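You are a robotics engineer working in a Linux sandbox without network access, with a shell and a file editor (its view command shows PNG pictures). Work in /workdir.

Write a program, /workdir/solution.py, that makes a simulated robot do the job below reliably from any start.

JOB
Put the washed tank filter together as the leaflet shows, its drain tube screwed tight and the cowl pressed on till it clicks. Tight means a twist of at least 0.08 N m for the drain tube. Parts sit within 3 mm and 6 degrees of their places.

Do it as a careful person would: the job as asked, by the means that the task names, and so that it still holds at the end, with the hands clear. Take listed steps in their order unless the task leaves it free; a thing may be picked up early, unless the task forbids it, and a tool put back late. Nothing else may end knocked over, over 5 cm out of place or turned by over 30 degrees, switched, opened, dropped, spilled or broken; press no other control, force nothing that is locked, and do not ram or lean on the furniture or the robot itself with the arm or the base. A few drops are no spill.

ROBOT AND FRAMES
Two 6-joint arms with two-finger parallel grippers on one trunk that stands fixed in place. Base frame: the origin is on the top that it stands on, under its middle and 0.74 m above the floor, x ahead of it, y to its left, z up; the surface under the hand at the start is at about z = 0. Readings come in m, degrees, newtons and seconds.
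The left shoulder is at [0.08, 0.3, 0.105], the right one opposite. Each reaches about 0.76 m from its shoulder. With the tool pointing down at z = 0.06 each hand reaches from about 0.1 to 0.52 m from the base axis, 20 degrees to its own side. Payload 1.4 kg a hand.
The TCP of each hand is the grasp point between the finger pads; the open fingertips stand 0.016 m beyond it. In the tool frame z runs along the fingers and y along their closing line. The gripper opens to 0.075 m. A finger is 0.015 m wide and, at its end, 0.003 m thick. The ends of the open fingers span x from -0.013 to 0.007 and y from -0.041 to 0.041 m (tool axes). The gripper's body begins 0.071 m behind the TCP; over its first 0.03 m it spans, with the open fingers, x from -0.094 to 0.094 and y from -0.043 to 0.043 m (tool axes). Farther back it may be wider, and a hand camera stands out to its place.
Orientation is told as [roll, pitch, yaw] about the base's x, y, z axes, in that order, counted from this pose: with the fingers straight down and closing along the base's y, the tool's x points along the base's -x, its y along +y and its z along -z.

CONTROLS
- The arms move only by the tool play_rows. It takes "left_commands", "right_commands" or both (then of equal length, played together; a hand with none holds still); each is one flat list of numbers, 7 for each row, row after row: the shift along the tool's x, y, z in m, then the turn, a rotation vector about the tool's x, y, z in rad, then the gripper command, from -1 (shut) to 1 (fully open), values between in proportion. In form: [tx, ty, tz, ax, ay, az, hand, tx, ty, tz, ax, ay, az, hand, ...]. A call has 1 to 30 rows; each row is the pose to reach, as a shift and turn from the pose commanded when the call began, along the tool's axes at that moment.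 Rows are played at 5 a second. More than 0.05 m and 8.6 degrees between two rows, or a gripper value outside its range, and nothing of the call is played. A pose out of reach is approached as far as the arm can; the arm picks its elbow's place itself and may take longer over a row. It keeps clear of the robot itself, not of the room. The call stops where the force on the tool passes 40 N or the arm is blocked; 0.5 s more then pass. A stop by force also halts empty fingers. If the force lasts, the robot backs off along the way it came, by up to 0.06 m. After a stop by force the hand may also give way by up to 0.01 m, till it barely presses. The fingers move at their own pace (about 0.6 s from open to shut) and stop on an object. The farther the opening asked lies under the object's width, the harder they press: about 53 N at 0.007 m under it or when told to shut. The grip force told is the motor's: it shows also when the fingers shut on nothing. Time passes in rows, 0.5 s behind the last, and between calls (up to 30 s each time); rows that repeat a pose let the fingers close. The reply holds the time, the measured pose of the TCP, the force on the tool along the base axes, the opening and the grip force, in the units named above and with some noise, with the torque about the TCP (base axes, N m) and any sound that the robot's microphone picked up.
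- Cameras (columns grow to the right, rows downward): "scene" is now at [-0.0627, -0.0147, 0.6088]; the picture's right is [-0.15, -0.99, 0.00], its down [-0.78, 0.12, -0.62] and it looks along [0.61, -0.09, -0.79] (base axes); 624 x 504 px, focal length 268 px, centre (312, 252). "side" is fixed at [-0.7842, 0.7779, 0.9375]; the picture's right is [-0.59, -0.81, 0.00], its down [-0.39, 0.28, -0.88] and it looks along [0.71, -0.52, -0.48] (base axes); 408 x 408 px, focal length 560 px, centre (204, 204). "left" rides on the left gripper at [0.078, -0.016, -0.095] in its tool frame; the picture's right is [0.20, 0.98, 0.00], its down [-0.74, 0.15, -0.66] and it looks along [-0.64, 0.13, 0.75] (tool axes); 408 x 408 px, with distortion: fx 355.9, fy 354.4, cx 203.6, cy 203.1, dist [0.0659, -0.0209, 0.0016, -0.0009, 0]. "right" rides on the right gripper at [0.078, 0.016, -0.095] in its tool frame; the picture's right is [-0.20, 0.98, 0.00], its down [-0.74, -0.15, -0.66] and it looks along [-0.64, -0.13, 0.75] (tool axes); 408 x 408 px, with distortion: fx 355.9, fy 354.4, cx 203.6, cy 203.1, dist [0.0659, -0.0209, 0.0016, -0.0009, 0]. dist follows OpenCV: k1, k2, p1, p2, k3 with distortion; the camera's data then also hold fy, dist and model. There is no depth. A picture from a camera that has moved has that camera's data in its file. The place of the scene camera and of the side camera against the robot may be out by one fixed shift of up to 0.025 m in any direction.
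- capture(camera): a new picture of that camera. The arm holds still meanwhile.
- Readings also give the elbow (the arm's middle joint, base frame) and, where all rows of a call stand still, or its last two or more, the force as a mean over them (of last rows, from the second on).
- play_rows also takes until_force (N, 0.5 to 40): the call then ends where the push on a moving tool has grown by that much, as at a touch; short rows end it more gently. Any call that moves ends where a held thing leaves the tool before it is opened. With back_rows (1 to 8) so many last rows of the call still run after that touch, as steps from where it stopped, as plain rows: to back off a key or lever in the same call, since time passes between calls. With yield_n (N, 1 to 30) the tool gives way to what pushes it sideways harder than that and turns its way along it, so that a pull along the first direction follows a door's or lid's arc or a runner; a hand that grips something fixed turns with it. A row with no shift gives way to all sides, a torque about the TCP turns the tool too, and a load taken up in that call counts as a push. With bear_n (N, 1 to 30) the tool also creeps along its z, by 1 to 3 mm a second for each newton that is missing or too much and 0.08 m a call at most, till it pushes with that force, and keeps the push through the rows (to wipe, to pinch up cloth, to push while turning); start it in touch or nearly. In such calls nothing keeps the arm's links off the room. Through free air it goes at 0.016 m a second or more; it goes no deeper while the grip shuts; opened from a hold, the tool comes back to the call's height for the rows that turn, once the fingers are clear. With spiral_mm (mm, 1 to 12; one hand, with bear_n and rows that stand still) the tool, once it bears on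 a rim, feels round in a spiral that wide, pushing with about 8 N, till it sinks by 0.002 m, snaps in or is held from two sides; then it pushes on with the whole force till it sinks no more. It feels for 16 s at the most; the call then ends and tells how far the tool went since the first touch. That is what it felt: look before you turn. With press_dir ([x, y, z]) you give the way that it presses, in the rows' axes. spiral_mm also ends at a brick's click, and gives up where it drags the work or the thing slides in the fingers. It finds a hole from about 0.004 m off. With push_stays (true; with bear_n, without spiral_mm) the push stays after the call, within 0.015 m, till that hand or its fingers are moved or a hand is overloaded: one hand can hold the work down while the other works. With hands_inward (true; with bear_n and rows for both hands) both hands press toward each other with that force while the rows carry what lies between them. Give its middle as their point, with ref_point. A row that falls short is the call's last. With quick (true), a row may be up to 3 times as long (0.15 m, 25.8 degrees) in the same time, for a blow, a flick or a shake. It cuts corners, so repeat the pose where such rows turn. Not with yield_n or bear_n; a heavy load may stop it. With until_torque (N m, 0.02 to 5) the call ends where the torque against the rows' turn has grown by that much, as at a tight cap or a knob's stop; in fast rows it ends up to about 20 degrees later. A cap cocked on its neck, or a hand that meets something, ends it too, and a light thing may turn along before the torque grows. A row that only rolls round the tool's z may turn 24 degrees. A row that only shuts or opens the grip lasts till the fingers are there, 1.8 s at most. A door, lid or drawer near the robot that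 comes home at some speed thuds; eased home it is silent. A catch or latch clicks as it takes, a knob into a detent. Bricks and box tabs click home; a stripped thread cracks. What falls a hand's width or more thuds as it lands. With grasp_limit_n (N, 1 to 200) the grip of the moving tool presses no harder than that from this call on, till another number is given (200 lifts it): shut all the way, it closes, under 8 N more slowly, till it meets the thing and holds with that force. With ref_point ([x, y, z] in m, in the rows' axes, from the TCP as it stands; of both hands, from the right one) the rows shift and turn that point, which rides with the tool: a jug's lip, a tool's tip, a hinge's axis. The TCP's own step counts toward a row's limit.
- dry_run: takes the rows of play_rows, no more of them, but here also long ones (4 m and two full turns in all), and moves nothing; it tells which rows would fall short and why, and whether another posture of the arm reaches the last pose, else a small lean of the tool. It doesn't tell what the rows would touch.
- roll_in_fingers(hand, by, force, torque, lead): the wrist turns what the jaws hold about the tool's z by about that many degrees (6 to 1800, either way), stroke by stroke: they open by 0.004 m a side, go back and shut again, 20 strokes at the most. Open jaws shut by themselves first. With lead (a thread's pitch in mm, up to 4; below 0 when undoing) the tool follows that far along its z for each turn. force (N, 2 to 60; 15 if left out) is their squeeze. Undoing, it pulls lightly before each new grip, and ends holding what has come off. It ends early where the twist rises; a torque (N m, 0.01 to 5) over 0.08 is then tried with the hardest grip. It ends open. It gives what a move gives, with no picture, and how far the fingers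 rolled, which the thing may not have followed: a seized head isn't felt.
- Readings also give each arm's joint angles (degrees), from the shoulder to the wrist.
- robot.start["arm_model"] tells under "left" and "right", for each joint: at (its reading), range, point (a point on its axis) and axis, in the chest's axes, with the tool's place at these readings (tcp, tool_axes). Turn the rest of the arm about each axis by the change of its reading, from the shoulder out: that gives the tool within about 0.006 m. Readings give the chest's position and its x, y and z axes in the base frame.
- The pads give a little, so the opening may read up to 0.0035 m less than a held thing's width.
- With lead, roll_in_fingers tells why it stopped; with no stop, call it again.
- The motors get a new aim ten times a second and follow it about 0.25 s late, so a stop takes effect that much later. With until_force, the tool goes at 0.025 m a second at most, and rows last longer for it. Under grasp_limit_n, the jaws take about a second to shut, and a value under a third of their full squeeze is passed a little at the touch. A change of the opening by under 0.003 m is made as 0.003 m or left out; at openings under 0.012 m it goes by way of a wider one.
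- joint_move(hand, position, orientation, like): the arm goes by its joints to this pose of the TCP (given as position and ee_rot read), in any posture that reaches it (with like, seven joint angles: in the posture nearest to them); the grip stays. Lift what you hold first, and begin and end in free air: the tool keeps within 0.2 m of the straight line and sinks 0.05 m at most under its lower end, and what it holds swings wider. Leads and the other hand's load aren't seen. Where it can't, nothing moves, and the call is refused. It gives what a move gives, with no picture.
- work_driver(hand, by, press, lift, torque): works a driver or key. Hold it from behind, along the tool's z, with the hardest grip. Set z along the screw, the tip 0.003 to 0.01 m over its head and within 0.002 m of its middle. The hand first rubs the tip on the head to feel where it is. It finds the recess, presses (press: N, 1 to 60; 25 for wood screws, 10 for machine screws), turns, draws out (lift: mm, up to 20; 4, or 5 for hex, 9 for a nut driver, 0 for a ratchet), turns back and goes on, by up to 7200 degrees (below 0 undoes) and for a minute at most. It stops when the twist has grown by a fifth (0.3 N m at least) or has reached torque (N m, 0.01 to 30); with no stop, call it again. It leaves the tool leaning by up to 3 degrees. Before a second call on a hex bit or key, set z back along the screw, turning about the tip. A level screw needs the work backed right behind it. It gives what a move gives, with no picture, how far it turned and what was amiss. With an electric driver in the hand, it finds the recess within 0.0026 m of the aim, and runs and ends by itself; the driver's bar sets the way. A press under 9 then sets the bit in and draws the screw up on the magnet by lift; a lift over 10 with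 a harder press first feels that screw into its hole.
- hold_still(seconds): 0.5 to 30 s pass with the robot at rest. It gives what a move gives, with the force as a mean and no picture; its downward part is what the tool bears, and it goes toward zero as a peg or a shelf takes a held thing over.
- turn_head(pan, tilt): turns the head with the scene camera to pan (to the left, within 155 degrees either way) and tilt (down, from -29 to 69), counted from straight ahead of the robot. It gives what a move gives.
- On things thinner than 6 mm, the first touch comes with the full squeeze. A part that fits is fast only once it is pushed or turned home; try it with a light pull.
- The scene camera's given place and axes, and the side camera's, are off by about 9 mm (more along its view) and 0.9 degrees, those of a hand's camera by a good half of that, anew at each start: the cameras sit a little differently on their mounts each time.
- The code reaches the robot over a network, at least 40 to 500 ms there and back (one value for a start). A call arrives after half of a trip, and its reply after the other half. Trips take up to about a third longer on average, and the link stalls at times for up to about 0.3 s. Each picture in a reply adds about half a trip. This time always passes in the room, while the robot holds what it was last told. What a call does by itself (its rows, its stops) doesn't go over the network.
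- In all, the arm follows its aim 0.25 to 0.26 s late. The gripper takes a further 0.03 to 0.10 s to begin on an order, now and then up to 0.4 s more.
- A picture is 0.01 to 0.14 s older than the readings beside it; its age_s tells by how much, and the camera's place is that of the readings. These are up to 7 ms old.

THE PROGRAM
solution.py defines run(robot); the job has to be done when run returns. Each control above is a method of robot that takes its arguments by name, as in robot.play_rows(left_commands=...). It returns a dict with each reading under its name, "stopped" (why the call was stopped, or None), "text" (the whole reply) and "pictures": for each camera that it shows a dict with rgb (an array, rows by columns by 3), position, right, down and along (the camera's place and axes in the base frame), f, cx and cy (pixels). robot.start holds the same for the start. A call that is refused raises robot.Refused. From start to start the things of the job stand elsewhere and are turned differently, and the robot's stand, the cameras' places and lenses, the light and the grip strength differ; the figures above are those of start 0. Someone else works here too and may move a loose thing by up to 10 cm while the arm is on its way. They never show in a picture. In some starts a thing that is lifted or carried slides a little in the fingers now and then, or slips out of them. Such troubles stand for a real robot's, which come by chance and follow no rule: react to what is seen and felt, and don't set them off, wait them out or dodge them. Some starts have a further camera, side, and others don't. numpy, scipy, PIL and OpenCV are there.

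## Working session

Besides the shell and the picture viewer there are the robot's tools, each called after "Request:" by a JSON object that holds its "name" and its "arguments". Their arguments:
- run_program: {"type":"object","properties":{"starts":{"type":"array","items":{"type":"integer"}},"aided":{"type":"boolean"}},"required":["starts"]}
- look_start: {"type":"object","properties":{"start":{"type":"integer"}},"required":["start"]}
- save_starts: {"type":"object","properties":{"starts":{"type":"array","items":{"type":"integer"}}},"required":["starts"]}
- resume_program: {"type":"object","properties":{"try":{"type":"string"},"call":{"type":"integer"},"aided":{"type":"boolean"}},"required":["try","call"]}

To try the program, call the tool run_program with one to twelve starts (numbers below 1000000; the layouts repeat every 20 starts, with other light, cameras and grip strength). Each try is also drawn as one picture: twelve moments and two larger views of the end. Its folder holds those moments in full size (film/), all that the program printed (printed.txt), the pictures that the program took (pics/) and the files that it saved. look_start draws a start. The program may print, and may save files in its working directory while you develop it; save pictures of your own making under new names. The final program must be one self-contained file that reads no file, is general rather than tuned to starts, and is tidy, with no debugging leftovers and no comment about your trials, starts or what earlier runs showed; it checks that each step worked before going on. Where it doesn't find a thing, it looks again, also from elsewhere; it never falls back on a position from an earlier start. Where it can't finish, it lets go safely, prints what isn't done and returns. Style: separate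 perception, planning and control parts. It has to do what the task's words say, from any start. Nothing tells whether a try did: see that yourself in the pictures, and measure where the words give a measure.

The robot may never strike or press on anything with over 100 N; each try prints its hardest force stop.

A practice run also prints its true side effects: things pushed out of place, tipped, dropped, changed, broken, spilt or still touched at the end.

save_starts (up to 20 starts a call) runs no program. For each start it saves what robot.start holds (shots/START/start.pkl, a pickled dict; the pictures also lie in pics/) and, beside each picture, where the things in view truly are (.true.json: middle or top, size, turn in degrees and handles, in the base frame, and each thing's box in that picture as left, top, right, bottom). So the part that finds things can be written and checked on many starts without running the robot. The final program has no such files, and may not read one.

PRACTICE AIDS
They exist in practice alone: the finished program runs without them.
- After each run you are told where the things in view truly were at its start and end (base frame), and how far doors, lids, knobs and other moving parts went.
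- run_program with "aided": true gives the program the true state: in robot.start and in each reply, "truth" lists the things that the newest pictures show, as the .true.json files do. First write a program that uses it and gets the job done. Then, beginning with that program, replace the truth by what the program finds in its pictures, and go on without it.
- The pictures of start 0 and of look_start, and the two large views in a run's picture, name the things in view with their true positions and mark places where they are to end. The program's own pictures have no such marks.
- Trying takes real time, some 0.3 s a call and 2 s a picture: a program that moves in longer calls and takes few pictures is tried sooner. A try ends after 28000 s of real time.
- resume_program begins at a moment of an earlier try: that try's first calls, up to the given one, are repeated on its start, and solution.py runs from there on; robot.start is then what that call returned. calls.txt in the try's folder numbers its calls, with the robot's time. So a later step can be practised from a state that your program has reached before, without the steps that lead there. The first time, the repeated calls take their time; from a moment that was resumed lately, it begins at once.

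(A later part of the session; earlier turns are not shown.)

View /tmp/s.png

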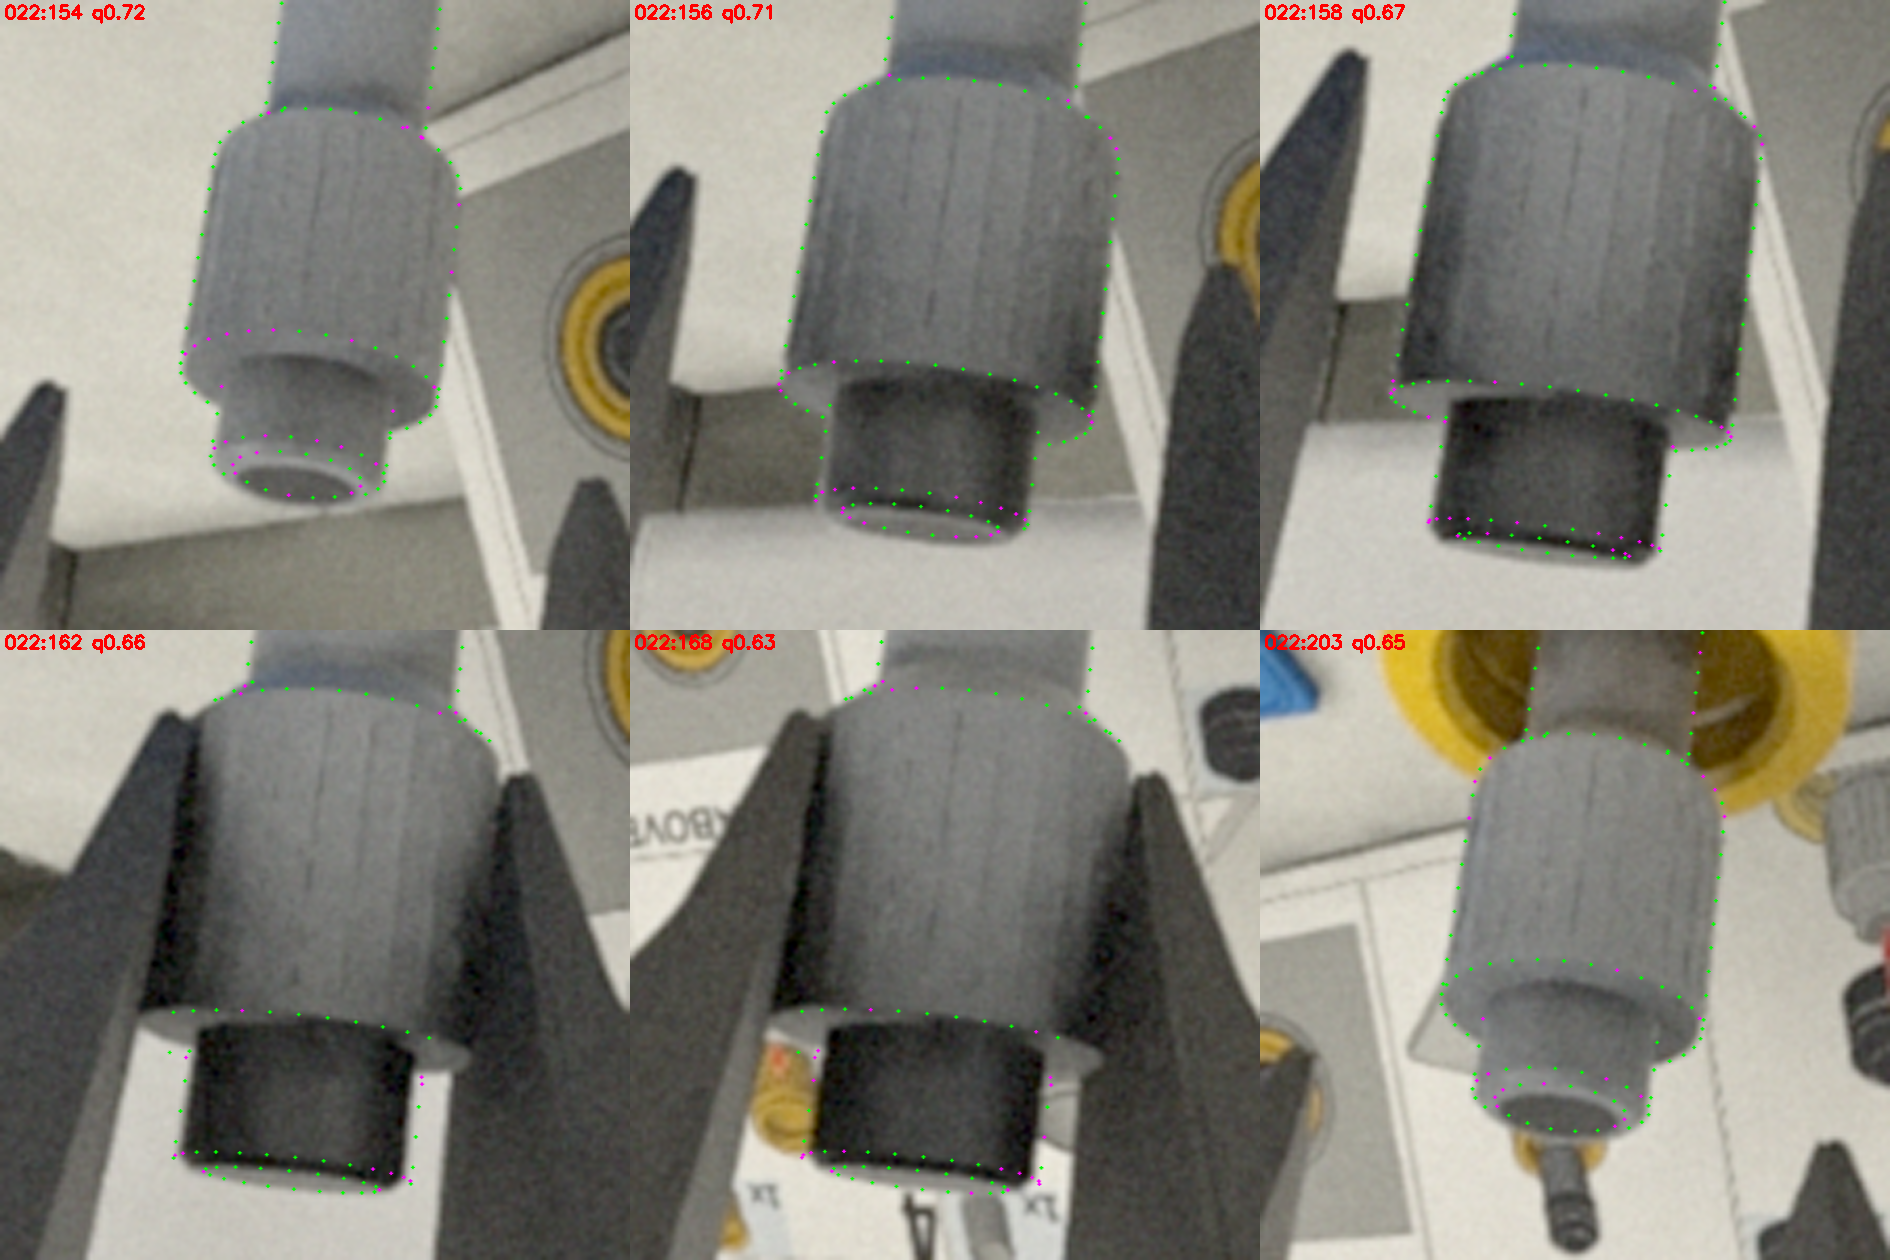

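```bash
cd /workdir && wc -l src/*.py && cat build.sh && cat dev/hooks.py
```

```text
  195 src/1_geometry.py
  229 src/2_models.py
  605 src/3_perception.py
  336 src/4_planning.py
  263 src/5_control.py
  310 src/6_job.py
 1938 total
#!/bin/bash
# ./build.sh            -> final solution.py ; ./build.sh dev [extra.py] -> with dev hooks
cd /workdir
cat src/[0-9]_*.py > dev/core.py
if [ "$1" = dev ]; then cat dev/core.py dev/hooks.py $2 > solution.py; elif [ "$1" = final ]; then cp dev/core.py solution.py; fi


# ---------------- development hooks (not part of the final program) ----------------
import pickle, time, re
np.set_printoptions(precision=2, suppress=True, linewidth=200)
DBG = dict(draw=[], quiet=False)


def _wrap(cls, name):
    def deco(f):
        orig = getattr(cls, name)
        setattr(cls, name, lambda self, *a, **k: f(orig, self, *a, **k))
    return deco


def thing_name(thing):
    return next((n for n, t in THINGS.items() if t is thing), 'fingers' if len(thing.shapes) == 1 else 'stack')


def _note(self, s, kind):
    if s is not None:
        o = self.in_view(self.outline(s.frame, self.others), s.frame)
        if len(o.points):
            px, nm = self.picture.draw(o, s.frame)
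            DBG['draw'].append((thing_name(self.thing), kind, s, px, self.picture.agreement(px[None], nm[None])[0]))
    return s


@_wrap(Matcher, 'track')
def _(orig, self, *a, **k): return _note(self, orig(self, *a, **k), 't')


@_wrap(Eyes, '_track')
def _(orig, self, picture, name, placed):
    n = len(DBG['draw']); DBG['last'] = None
    out = orig(self, picture, name, placed)
    new = DBG['draw'][n:]
    keep = [d for d in new if d[2] is DBG['last']]
    if keep and keep[0] is not new[0]: keep = [(keep[0][0] + '!(%.2f)' % new[0][2].quality,) + keep[0][1:]]
    DBG['draw'][n:] = keep
    return out


@_wrap(Eyes, '_accept')
def _(orig, self, f, s):
    DBG['last'] = s
    return orig(self, f, s)


@_wrap(Eyes, 'find')
def _(orig, self, picture, name, stances, middle, span, *a, **k):
    t = time.process_time(); q = orig(self, picture, name, stances, middle, span, *a, **k); w = self.world
    if q:
        m = self._matcher(picture, name, picture.free); f = self._frame_of(picture, name)(None)
        _note(m, Sighting(f, 0, 0, q, 0, 0), 'S')
    if not DBG['quiet']:
        print('   #%d find %s %s in %s span %.2f -> q%.2f %s (%.1fs)' % (LOG['n'], name, ','.join(s[:2] for s in stances), picture.camera, span, q, fmt(w.frame(name)) if q else '', time.process_time() - t))
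    if 'job' in LOG and not LOG.get('looking'):
        keep = list(DBG['draw']); cv2.imwrite('v%03d_%s_f.jpg' % (LOG['n'], picture.camera), overlay(picture, 1.5 if picture.camera in HANDS else 1.2)[0], [1, 92]); DBG['draw'] = keep
    return q


def overlay(picture, k=1.5, crop=None):
    im = (np.clip(picture.rgb[:, :, ::-1] * 200, 0, 255) * (0.6 + 0.4 * picture.free[..., None])).astype(np.uint8)
    im = cv2.resize(im, None, fx=k, fy=k, interpolation=cv2.INTER_CUBIC)
    text = []
    for name, kind, s, px, ag in DBG['draw']:
        ok = s.quality > Eyes.GOOD and s.surprise < 60
        for (u, v), a in zip(px, ag):
            cv2.circle(im, (int(((u + .5) * k - .5) * 16), int(((v + .5) * k - .5) * 16)), 13, (0, 0, 255) if not ok else (0, 255, 0) if a > .4 else (255, 0, 255), -1, cv2.LINE_AA, 4)
        text.append('%s%s q%.2f n%d s%.0f' % (name, '*' if kind == 'S' else '', s.quality, len(px), s.surprise))
    if crop is not None: im = im[int(crop[1] * k):int(crop[3] * k), int(crop[0] * k):int(crop[2] * k)].copy()
    for i, t in enumerate(text): cv2.putText(im, t, (4, im.shape[0] - 6 - 14 * i), 0, .45, (0, 255, 255), 1, cv2.LINE_AA)
    DBG['draw'] = []
    return im, ' | '.join(text)


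def fmt(frame, ref=None):
    f = frame if ref is None else inverse(ref) @ frame
    return '%s axis %s' % (f[:3, 3] * 1e3, f[:2, 2] / DEG if f[2, 2] > .7 else f[:3, 2])


def freeze(w):
    d = copy.deepcopy(vars(w)); d['filter'] = vars(d['filter']); d['arms'] = {h: vars(a) for h, a in d['arms'].items()}
    return d


def thaw(d):
    def make(cls, v): o = cls.__new__(cls); o.__dict__.update(v); return o
    d = copy.deepcopy(d); d['filter'] = make(Filter, d['filter']); d['arms'] = {h: make(Kinematics, a) for h, a in d['arms'].items()}
    if 'holders' in d: d['carriers'] = d.pop('holders'); d['last_seen'] = {}
    return make(World, d)


LOG = dict(calls=[], looks=0, n=0, t0=time.time())


class Spy:
    def __init__(s, robot): s._r = robot; s.start = robot.start; s.Refused = robot.Refused
    def __getattr__(s, name):
        def call(**k):
            try: r = getattr(s._r, name)(**k)
            finally: LOG['n'] += 1
            LOG['calls'].append((name, k, {a: b for a, b in r.items() if a != 'pictures'}))
            if name == 'capture': LOG['pic'] = r['pictures'][k['camera']]
            elif r.get('stopped') or r.get('heard'):
                print('   #%d %s %s -> STOP %s | HEARD %s' % (LOG['n'], name, {a: b for a, b in k.items() if 'commands' not in a}, r.get('stopped'), r.get('heard')))
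            return r
        return call


@_wrap(Job, '__init__')
def _(orig, self, robot):
    LOG['job'] = self; orig(self, Spy(robot))


@_wrap(Scout, 'look')
def _(orig, self, camera):
    w = self.world; a = w.tool(camera) if camera in HANDS else None; DBG['draw'] = []; before = freeze(w)
    LOG['looking'] = True; out = orig(self, camera); LOG['looks'] += 1; LOG['looking'] = False
    im, tx = overlay(self.picture, 1.5 if camera in HANDS else 1.2); cv2.imwrite('v%03d_%s.jpg' % (LOG['n'], camera), im, [1, 88])
    pickle.dump((before, camera, LOG['pic']), open('w%03d.pkl' % LOG['n'], 'wb'))
    print('  #%d look %s corr %s: %s' % (LOG['n'], camera, None if a is None else difference(w.tool(camera), a)[:3] * 1e3, tx))
    for n in PARTS:
        if w.knows(n) and w.knows('sump') and w.carriers[n] and (n in out or w.holder(n)) and camera in HANDS:
            print('       %s on sump %s' % (n, fmt(w.frame(n), level(w, 'sump', 0))), ('in hand ' + fmt(w.local(n))) if w.holder(n) else '')
    return out


@_wrap(Arm, '_play')
def _(orig, self, aims, grips=None, **k):
    q0, a0 = self.world.joints[self.hand].copy(), self.aim.copy()
    out = orig(self, aims, grips, **k)
    LOG.setdefault('plays', []).append(dict(hand=self.hand, q0=q0, a0=a0, aims=np.array(aims), q1=self.world.joints[self.hand].copy(), ok=out, k=k, held=self.world.carried(self.hand), n=LOG['n']))
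    if LOG.get('pressing'):
        r = self.reply; print('     pressed: tip', (self.fingertips - self.world.frame('sump')[:3, 3]) * 1e3, 'F', r.get(self.hand + '_mean force'), r[self.hand + '_ft_force'], 'T', r[self.hand + '_wrist_torque'], 'lag', (self.aim - self.world.joints[self.hand]) / DEG)
    return out


def _trace(name):
    @_wrap(Arm, name)
    def _(orig, self, *a, **k):
        LOG['depth'] = LOG.get('depth', 0) + 1; n0 = LOG['n']; LOG['pressing'] = name == 'press'
        try: out = orig(self, *a, **k)
        finally: LOG['depth'] -= 1
        if not LOG['depth']:
            r, h = self.reply, self.hand; g = a[0] if a and np.shape(a[0]) == (4, 4) and name != 'swing' else None
            print('  #%d %s %s(%d)%s' % (LOG['n'], h, name, LOG['n'] - n0, '' if out is None else ' -> %s' % out), 'at', self.tool[:3, 3] * 1e3, '' if g is None else 'miss %s' % (difference(self.tool, g) * np.r_[[1e3] * 3, [1 / DEG] * 3]),
                  'F', r[h + '_ft_force'], 'Tz', r[h + '_wrist_torque'][2], 'gap %.1f' % (self.gap * 1e3), r[h + '_grip_force'])
        return out


for _n in ('travel', 'move', 'settle', 'open', 'grasp', 'press', 'swing'): _trace(_n)
_plan_next_move, _plan_strokes, _plan_tamping = plan_next_move, plan_strokes, plan_tamping


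def plan_next_move(world, name, *a, **k):
    t = time.process_time(); g, seat = _plan_next_move(world, name, *a, **k); T = world.frame(name) @ g.tool
    print('GRASP', name, stance_of(world.frame(name)), g.hand, 'cost %.1f' % g.cost, 'tilt %.0f' % (np.arccos(-g.tool[2, 2]) / DEG), 'h %.0f' % (apply(g.tool, [0, 0, FINGERTIP])[2] * 1e3), 'q', (world.arms[g.hand].solve(T)[0] / DEG).round(),
          'home' if seat.mouths else 'REST ' + fmt(seat.frame), '%.1fs' % (time.process_time() - t))
    return g, seat


def plan_strokes(world):
    h, tool, angle = _plan_strokes(world)
    print('STROKES', h, 'tilt %.0f' % (np.arccos(-tool[2, 2]) / DEG), 'angle %.0f' % (angle / DEG), 'q', (world.arms[h].solve(level(world, 'sump', 0) @ tool)[0] / DEG).round())
    return h, tool, angle


def plan_tamping(world, across):
    h, tool = _plan_tamping(world, across)
    print('TAMP', h, 'tilt %.0f' % (np.arccos(-tool[2, 2]) / DEG), 'q', (world.arms[h].solve(level(world, 'sump', 0) @ tool)[0] / DEG).round())
    return h, tool


def _announce(cls, name, save=False):
    @_wrap(cls, name)
    def _(orig, self, *a, **k):
        print('== #%d %s %s  (%.0fs)' % (LOG['n'], name, a[0] if a and isinstance(a[0], str) else '', time.time() - LOG['t0']))
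        if save: checkpoint(LOG['job'], name)
        out = orig(self, *a, **k)
        if out is not None: print('== #%d %s -> %s' % (LOG['n'], name, out))
        return out


for _n in ('fit', 'recover', 'tamp_seal', 'screw_tube', 'put'): _announce(Job, _n, True)
for _n in ('nip', 'leave', 'enter'): _announce(Job, _n)
_announce(Scout, 'locate')


def checkpoint(job, tag=''):
    arms = {h: {k: v for k, v in vars(a).items() if k not in ('robot', 'world', 'kinematics', 'reply')} for h, a in job.arms.items()}
    rest = {k: v for k, v in vars(job).items() if isinstance(v, (set, list, int, float, str, bool, np.bool_))}
    pickle.dump((freeze(job.world), arms, rest, job.scout.oriented), open('ck%03d.pkl' % LOG['n'], 'wb'))


def resume(robot, run, n):
    import glob
    w, arms, rest, oriented = pickle.load(open(glob.glob('/workdir/runs/%s*/ck%03d.pkl' % (run, n))[0], 'rb'))
    job = Job.__new__(Job); spy = Spy(robot); job.world = thaw(w); vars(job).update(rest); LOG['n'] = n; LOG['job'] = job
    job.troubles = (StepFailed, robot.Refused); LOG['calls'] = [None] * n
    if 'left_position' in robot.start: job.world.read(robot.start)
    job.arms = {h: Arm(spy, job.world, h) for h in HANDS}
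    for h in HANDS: vars(job.arms[h]).update(arms[h])
    job.scout = Scout(spy, job.world, job.arms); job.scout.oriented = oriented; job.scout.take_stock = lambda: None
    return job


_run = run


def run(robot):
    try: _run(robot)
    finally:
        print('== end #%d looks %d  %.0fs' % (LOG['n'], LOG['looks'], time.time() - LOG['t0']))
        pickle.dump({k: v for k, v in LOG.items() if k in ('calls', 'plays')}, open('log.pkl', 'wb'))
```

```bash
cd /workdir && cat src/1_geometry.py src/2_models.py
```

```text
"""Puts the tank filter together: seal, mesh filter, crumb basket, drain tube, cowl.

Perception fits edge models of the parts to the pictures and keeps one joint estimate of
where the parts, the cameras and the hands truly are. Planning picks a hand, a grasp and a
clear path. Control moves the soft arms by that estimate. The job strings the steps together
and checks each of them.
"""
import copy
import itertools
from collections import namedtuple

import cv2
import numpy as np
from scipy.spatial.transform import Rotation

MM = 1e-3
DEG = np.pi / 180
HANDS = ("left", "right")
UP = np.array([0.0, 0.0, 1.0])
FINGERS_DOWN = np.diag([-1.0, 1.0, -1.0])


class StepFailed(Exception):
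    """A step could not be done; the text says why."""


class ThingLost(Exception):
    """A thing can't be found anywhere."""


def other_hand(hand):
    return HANDS[1 - HANDS.index(hand)]


# ======================================================================================
# Geometry
# ======================================================================================

def turn(rotvec):
    return Rotation.from_rotvec(rotvec).as_matrix()


def turn_of(matrix):
    return Rotation.from_matrix(matrix).as_rotvec()


def about(axis, angle):
    """Rotations about one coordinate axis, for one angle or an array of them."""
    angle = np.asarray(angle, float)
    i, j = (axis + 1) % 3, (axis + 2) % 3
    out = np.zeros(angle.shape + (3, 3))
    out[..., axis, axis] = 1
    out[..., i, i] = out[..., j, j] = np.cos(angle)
    out[..., j, i] = np.sin(angle)
    out[..., i, j] = -np.sin(angle)
    return out


def pose(position=(0, 0, 0), rotation=np.eye(3)):
    position, rotation = np.asarray(position, float), np.asarray(rotation, float)
    out = np.zeros(np.broadcast_shapes(position.shape[:-1], rotation.shape[:-2]) + (4, 4))
    out[..., :3, :3], out[..., :3, 3], out[..., 3, 3] = rotation, position, 1
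    return out


def spun(angle):
    return pose(rotation=about(2, angle))


def inverse(frame):
    return np.linalg.inv(frame)


def apply(frame, points):
    points = np.asarray(points, float)
    moved = points @ np.swapaxes(frame[..., :3, :3], -1, -2)
    return moved + (frame[..., None, :3, 3] if points.ndim > 1 else frame[..., :3, 3])


def nudged(frame, change):
    """A frame shifted, and turned about its own origin, along its parent's axes."""
    return pose(frame[..., :3, 3] + change[..., :3], turn(change[..., 3:]) @ frame[..., :3, :3])


def difference(frame, reference):
    """The change that nudges the reference onto the frame."""
    swing = turn_of(frame[..., :3, :3] @ np.swapaxes(reference[..., :3, :3], -1, -2))
    return np.concatenate([frame[..., :3, 3] - reference[..., :3, 3], swing], -1)


def shifted(frame, shift):
    return pose(frame[..., :3, 3] + shift, frame[..., :3, :3])


def raised(frame, height):
    return shifted(frame, UP * height)


def between(start, end, shares):
    return nudged(start, np.multiply.outer(shares, difference(end, start)))


def unit(vectors):
    return vectors / (np.linalg.norm(vectors, axis=-1, keepdims=True) + 1e-12)


def swing_onto(source, target):
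    """The smallest rotation that takes one direction onto another."""
    normal = np.cross(source, target)
    return turn(unit(normal) * np.arctan2(np.linalg.norm(normal), source @ target))


def unspun(frame, like):
    """The frame of a round thing, spun about its own axis to be as near to another frame as can be."""
    return pose(frame[:3, 3], swing_onto(like[:3, 2], frame[:3, 2]) @ like[:3, :3])


def lean_of(frame):
    return np.arccos(np.clip(frame[2, 2], -1, 1))


def spread(shift, swing, axes=np.eye(3)):
    """The covariance of a frame from its doubts (mm and degrees) along three axes."""
    root = np.kron(np.eye(2), axes) * np.r_[np.ones(3) * shift * MM, np.ones(3) * swing * DEG]
    return root @ root.T


class Kinematics:
    """Closed-form kinematics of one arm; both arms use the right arm's signs for their joints."""

    def __init__(self, start, hand):
        model, used = start["arm_model"][hand], [0, 1, 3, 4, 5, 6]
        points = np.array(model["point"])[used] + start["chest position"]
        axes = unit(np.array(model["axis"])[used])
        at = np.radians(model["at"])[used]
        frame, rest = np.eye(4), []
        for point, axis, angle in zip(points, axes, np.radians([0, 0, 90, 90, 90, 0]) - at):
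            rest.append(apply(frame, point))
            rotation = turn(axis * angle)
            frame = frame @ pose(point - rotation @ point, rotation)
        tcp = apply(frame, np.add(model["tcp"], start["chest position"]))
        wrist = np.array([rest[5][0], rest[5][1], rest[4][2]])
        forearm = rest[3] - rest[2]
        self.base = np.array([rest[0][0], rest[0][1], rest[1][2]])
        self.offset = rest[1][0] - rest[0][0]
        self.upper = rest[2][2] - rest[1][2]
        self.fore = np.hypot(forearm[0], forearm[2])
        self.crook = np.arctan2(forearm[2], forearm[0])
        self.link = rest[3][2] - wrist[2]
        self.tool = FINGERS_DOWN @ (tcp - wrist)
        self.limits = np.radians(model["range"])[used]
        self.limits[0] = np.sort(self.limits[0] * np.sign(axes[0, 2]))
        self.limits[4] -= np.pi / 2

    def skeleton(self, joints):
        """Shoulder, elbow, forearm end and wrist."""
        joints = np.asarray(joints)
        pitch = np.cumsum(joints[..., 1:4], -1) - [0, self.crook, 0]
        lengths = [self.upper, self.fore, self.link]
        lead = np.zeros(joints.shape[:-1] + (1,))
        out = self.offset + np.concatenate([lead, np.cumsum(np.sin(pitch) * lengths, -1)], -1)
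        high = np.concatenate([lead, np.cumsum(np.cos(pitch) * lengths, -1)], -1)
        return self.base + np.stack([out * np.cos(joints[..., :1]), out * np.sin(joints[..., :1]), high], -1)

    def forward(self, joints):
        joints = np.asarray(joints)
        rotation = (about(2, joints[..., 0]) @ about(1, joints[..., 1:4].sum(-1) - np.pi) @ FINGERS_DOWN
                    @ about(0, joints[..., 4]) @ about(2, joints[..., 5]))
        return pose(self.skeleton(joints)[..., 3, :] + rotation @ self.tool, rotation)

    def solve(self, frames):
        """Joint angles for tool poses, and how far (rad) they stay from the arm's limits."""
        rotation = frames[..., :3, :3]
        wrist = frames[..., :3, 3] - rotation @ self.tool - self.base
        yaw = np.arctan2(wrist[..., 1], wrist[..., 0])
        behind = np.abs(yaw) > 125 * DEG
        yaw = np.where(behind, yaw - np.pi * np.sign(yaw), yaw)
        local = about(2, -yaw) @ rotation
        pitch = np.arctan2(local[..., 0, 2], local[..., 2, 2])
        pitch = np.where(pitch < -np.pi / 6, pitch + 2 * np.pi, pitch)
        side = -np.arcsin(np.clip(local[..., 1, 2], -1, 1))
        roll = np.arctan2(local[..., 1, 0], local[..., 1, 1])
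        out = np.hypot(wrist[..., 0], wrist[..., 1]) * np.where(behind, -1, 1)
        out = out - self.offset - self.link * np.sin(pitch)
        high = wrist[..., 2] - self.link * np.cos(pitch)
        cosine = (out ** 2 + high ** 2 - self.upper ** 2 - self.fore ** 2) / (2 * self.upper * self.fore)
        bend = np.arccos(np.clip(cosine, -1, 1))
        shoulder = np.arctan2(out, high) - np.arctan2(self.fore * np.sin(bend), self.upper + self.fore * np.cos(bend))
        elbow = bend + self.crook
        joints = np.stack([yaw, shoulder, elbow, pitch - shoulder - elbow, side, roll], -1)
        return joints, np.where(np.abs(cosine) < 1, self.margin(joints), -1.0)

    def margin(self, joints):
        free = np.minimum(joints - self.limits[:, 0], self.limits[:, 1] - joints).min(-1)
        return np.minimum(free, joints[..., 2] - self.crook - 10 * DEG)


# ======================================================================================
# Models of the parts and of the robot's body (sizes in mm)
# ======================================================================================

PLAIN, RED, YELLOW, BLUE, BLACK, GREY, STEEL = range(7)


class Outline(namedtuple("Outline", "points along outward rim tint")):
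    """Points on a model's edges; rim marks those on its silhouette."""

    @classmethod
    def of(cls, points, along, outward, rim, tint):
        count = len(points)
        return cls(points, np.broadcast_to(along, (count, 3)), np.broadcast_to(outward, (count, 3)),
                   np.broadcast_to(rim, count), np.full(count, tint))

    @classmethod
    def joined(cls, outlines):
        return cls(*map(np.concatenate, zip(*outlines)))

    def take(self, which):
        return Outline(*(field[which] for field in self))

    def thinned(self, most):
        return self.take(slice(None, None, len(self.points) // most + 1))


def box_distance(beyond):
    """Signed distance from a box, given how far points lie beyond each pair of its faces."""
    return np.sqrt(sum(np.maximum(b, 0) ** 2 for b in beyond)) + np.minimum(np.maximum.reduce(beyond), 0)


class Turned:
    """A body of revolution: corners (radius, height) counter-clockwise; faint ones leave no clear edge."""

    def __init__(self, corners, tint=PLAIN, faint=(), at=(0, 0, 0)):
        self.corners, self.tint, self.faint, self.at = np.array(corners) * MM, tint, faint, np.array(at) * MM
        self.sides = np.roll(self.corners, -1, 0) - self.corners
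        self.normals = unit(self.sides[:, ::-1] * [1, -1])
        self.drums = [(max(r, r + dr), z, z + dz) for (r, z), (dr, dz) in zip(self.corners, self.sides) if dz > 0]

    def moved_to(self, point):
        twin = copy.copy(self)
        twin.at = point
        return twin

    def skin(self):
        """Points on the outside."""
        ring = about(2, np.arange(12) * 30 * DEG)[:, :, 0]
        return self.at + np.concatenate([ring * r + UP * z for r, low, high in self.drums
                                         for z in np.linspace(low, high, int((high - low) / 0.02) + 2)])

    def distance(self, points):
        points = points - self.at
        radius, height = np.hypot(points[..., 0], points[..., 1]), points[..., 2]
        return np.minimum.reduce([box_distance([radius - r, np.maximum(low - height, height - high)])
                                  for r, low, high in self.drums])

    def hides(self, eye, points):
        """Which points lie behind the body as seen from the eye."""
        rays, eye = points - eye, eye - self.at
        a, b, c = rays[:, 0] ** 2 + rays[:, 1] ** 2, rays[:, :2] @ eye[:2], eye[:2] @ eye[:2]
        hidden = np.zeros(len(rays), bool)
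        for (r, z), (dr, dz) in zip(self.corners, self.sides):
            if dz == 0:
                t = (z - eye[2]) / (rays[:, 2] + 1e-12)
                radius = np.sqrt(np.abs(a * t * t + 2 * b * t + c))
                hidden |= (t > 0) & (t < 0.995) & ((radius - r) * (radius - r - dr) < 0)
                continue
            slope, level = dr / dz * rays[:, 2], r + dr / dz * (eye[2] - z)
            square, half = a - slope ** 2 + 1e-15, b - level * slope
            gap = half ** 2 - square * (c - level ** 2)
            for sign in (-1, 1):
                t = (sign * np.sqrt(np.abs(gap)) - half) / square
                share = (eye[2] + t * rays[:, 2] - z) / dz
                hidden |= (gap > 0) & (t > 0) & (t < 0.995) & (share >= 0) & (share <= 1)
        return hidden

    def outline(self, eye, step):
        eye, pieces = eye - self.at, []
        for i, (r, z) in enumerate(self.corners):
            before, after = self.normals[i - 1], self.normals[i]
            if r > 0 and i not in self.faint:
                spokes = about(2, np.linspace(0, 2 * np.pi, max(12, int(2 * np.pi * r / step)), endpoint=False))
                points = spokes @ [r, 0, z]
                faces = [spokes @ [n[0], 0, n[1]] for n in (before, after)]
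                first, second = (((eye - points) * face).sum(1) > 0 for face in faces)
                convex = before[0] * after[1] > before[1] * after[0]
                ring = Outline.of(points + self.at, spokes[:, :, 1], unit(sum(faces)), first != second, self.tint)
                pieces.append(ring.take(first | second if convex else first & second))
            count = int(np.linalg.norm(self.sides[i]) / step)
            cosine = (after[0] * r - after[1] * (eye[2] - z)) / (after[0] * np.hypot(*eye[:2]) + 1e-12)
            if after[0] > 0.3 and count and abs(cosine) < 1:
                flank = [r, z] + np.outer((np.arange(count) + 0.5) / count, self.sides[i])
                for spoke in about(2, np.arctan2(eye[1], eye[0]) + np.arccos(cosine) * np.array([-1, 1])):
                    plane = spoke[:, ::2].T
                    pieces.append(Outline.of(flank @ plane + self.at, unit(self.sides[i]) @ plane,
                                             after @ plane, True, self.tint))
        return Outline.joined(pieces)


class Slab:
    """A square plate: corners (half width, height) of its edge, from the bottom up."""

    def __init__(self, corners, tint=PLAIN):
        self.corners, self.tint = np.array(corners) * MM, tint
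        self.half, self.top = self.corners.max(0)

    def distance(self, points):
        return box_distance([np.abs(points[..., 0]) - self.half, np.abs(points[..., 1]) - self.half,
                             points[..., 2] - self.top])

    def hides(self, eye, points):
        return np.zeros(len(points), bool)

    def outline(self, eye, step):
        pieces, run = [], np.arange(5 * MM - self.half, self.half - 5 * MM, 1.5 * step)
        for side in about(2, np.arange(4) * 90 * DEG):
            rise = np.arctan2(eye[2] - self.corners[:, 1], eye @ side[:, 0] - self.corners[:, 0])
            half, height = self.corners[rise.argmax()]
            outward = side @ [np.sin(rise.max()), 0, -np.cos(rise.max())]
            pieces.append(Outline.of(side @ [half, 0, height] + np.outer(run, side[:, 1]), side[:, 1],
                                     outward, True, self.tint))
        return Outline.joined(pieces)


class Fingers:
    """The silhouette of the open fingers in their own hand's camera, in the tool frame."""

    CORNERS = np.array([[6.1, 24.4, -52], [5.8, 7.5, -10.9], [5.6, 2.7, 16.8], [5, 0, 16.4],
                        [-5.4, 0, 16.4], [-18.1, 0, 2.35], [-53.7, 2.5, -37]]) * MM
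    OUTWARD = unit(np.array([[1, 1, 0], [1, 1, 0], [1, 0, 1], [0, -1, 1], [-1, -1, 1], [-1, -1, 1]]))

    def __init__(self, gap):
        self.gap = gap

    def hides(self, eye, points):
        return np.zeros(len(points), bool)

    def outline(self, eye, step):
        pieces = []
        for mirror in np.array([[1, 1, 1], [1, -1, 1]]):
            corners = (self.CORNERS + [0, self.gap / 2, 0]) * mirror
            for start, side, outward in zip(corners, np.diff(corners, axis=0), self.OUTWARD * mirror):
                count = int(np.linalg.norm(side) / step) + 1
                points = start + np.outer((np.arange(count) + 0.5) / count, side)
                pieces.append(Outline.of(points, unit(side), outward, True, BLACK))
        return Outline.joined(pieces)


class Thing:
    """A rigid thing made of shapes."""

    def __init__(self, *shapes):
        self.shapes = shapes

    def distance(self, points):
        return np.minimum.reduce([shape.distance(points) for shape in self.shapes])

    def hides(self, eye, points):
        return np.logical_or.reduce([shape.hides(eye, points) for shape in self.shapes])

    def outline(self, eye, step):
        """The edges that the thing does not hide itself."""
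        outline = Outline.joined([shape.outline(eye, step) for shape in self.shapes])
        return outline.take(~self.hides(eye, outline.points + 0.1 * MM * outline.outward))


class Part(Thing):
    """A round loose part; its frame lies in the middle of its bottom face."""

    def __init__(self, shape, lying_slope):
        super().__init__(shape)
        self.radius, self.height = shape.corners.max(0)
        self.skin, self.lying_slope = shape.skin(), lying_slope * DEG


PARTS = {
    "seal": Part(Turned([(17, 0), (29, 0), (29, 10), (17, 10)], RED), 0),
    "basket": Part(Turned([(11, 0), (24.3, 0), (24.3, 41), (29, 41), (29, 51), (22.6, 51), (20.7, 49.4),
                           (20.7, 3), (11, 3)], YELLOW, faint=(0, 2, 7)), 6.5),
    "cowl": Part(Turned([(0, 0), (17, 0), (17, 19.7), (11.1, 26), (0, 26)], BLACK), 0),
    "mesh": Part(Turned([(17, 0), (29, 0), (29, 70), (25.4, 70), (25.4, 3), (17, 3)], STEEL, faint=(0, 4, 5)), 0),
    "tube": Part(Turned([(0, 0), (9.9, 0), (9.9, 95), (15, 99.5), (15, 127), (10, 127), (10, 137.2), (8.5, 138),
                         (7.4, 138), (0, 138)], GREY, faint=(2, 5, 7)), 2.9),
}
BOARD = Slab([(99.5, 0), (99.8, 1.6), (100, 7), (98.5, 8.2)], BLUE)
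HOLDER = Turned([(11.5, 8), (16, 8), (16, 28), (11.5, 28)], faint=(0, 1), at=(58, 62, 0))
PLATE = Slab([(64.5, 0), (65, 1), (65, 9), (64, 10)])
WALL = Turned([(30.7, 10), (36, 10), (36, 28), (32.1, 28), (30.7, 25.5)], faint=(0,))
BOSS = Turned([(10.6, 10), (15.7, 10), (15.7, 28), (11.8, 28), (10.6, 26.3)], YELLOW, faint=(0,))
THINGS = {"board": Thing(BOARD, HOLDER), "sump": Thing(PLATE, WALL, BOSS), **PARTS}

# The heights over the table between which a part's foot can come to rest on the stack: in its place, and on the rim above.
STACK_HEIGHTS = {"seal": (10, 30), "mesh": (20, 30), "basket": (50, 93), "tube": (14, 56), "cowl": (141, 154)}

FINGERTIP = 16.6 * MM
FULL_GAP = 75 * MM
CAMERA_MOUNTS = {"left": pose([0.078, -0.016, -0.0945], turn([-0.5989, -0.4883, 1.3038])),
                 "right": pose([0.078, 0.016, -0.0945], turn([-0.5147, -0.6318, 1.6902]))}
HEAD_POST = np.array([[0, 0, 0.03], [-0.02, 0, 0.2], [-0.05, 0, 0.4], [-0.07, 0, 0.6]])


def gripper_blocks(hand, gap):
    """The gripper as convex blocks of 8 corners in the tool frame: the fingers', then the body's and the camera's."""
    def block(*sections):
        return [[x, y, z] for z, xs, ys in sections for x in xs for y in ys]

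    finger = [(16.6, -5.4, 2.8), (2.4, -18.1, 5.2), (-10.9, -30, 7.5), (-37, -54, 18.2), (-65, -90, 29)]
    inner, side = gap / 2 / MM, np.sign(CAMERA_MOUNTS[hand][1, 3])
    fingers = [block(*[(z, (far, 6), (sign * inner, sign * (inner + thick))) for z, far, thick in pair])
               for sign in (-1, 1) for pair in zip(finger, finger[1:])]
    body = [block((-64, (-94, 7), (-52, 52)), (-100, (-94, 7), (-52, 52))),
            block((-100, (-76, -12), (-32, 32)), (-150, (-76, -12), (-32, 32))),
            block((-105, (-12, 70), (0, side * 30)), (-125, (-12, 70), (0, side * 30))),
            block((-89, (70, 104), (0, side * 36)), (-123, (70, 104), (0, side * 36)))]
    return np.array(fingers) * MM, np.array(body) * MM


def arm_balls(arm, joints):
    """Middles and radii of balls that cover an arm from its foot to its wrist."""
    bones = arm.skeleton(joints)
    foot = np.broadcast_to(arm.base * [1, 1, 0.3], bones[..., :1, :].shape)
    shares = np.linspace(0, 1, 5, endpoint=False)[:, None]
    links = [bones[..., i, None, :] * (1 - shares) + bones[..., i + 1, None, :] * shares for i in (0, 1)]
    radii = np.r_[55, 55, 45, 42, 42, 45, 55, 45, 40, 40, 40, 45, 45] * MM
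    return np.concatenate([foot, *links, bones[..., 2:, :]], -2), radii
```

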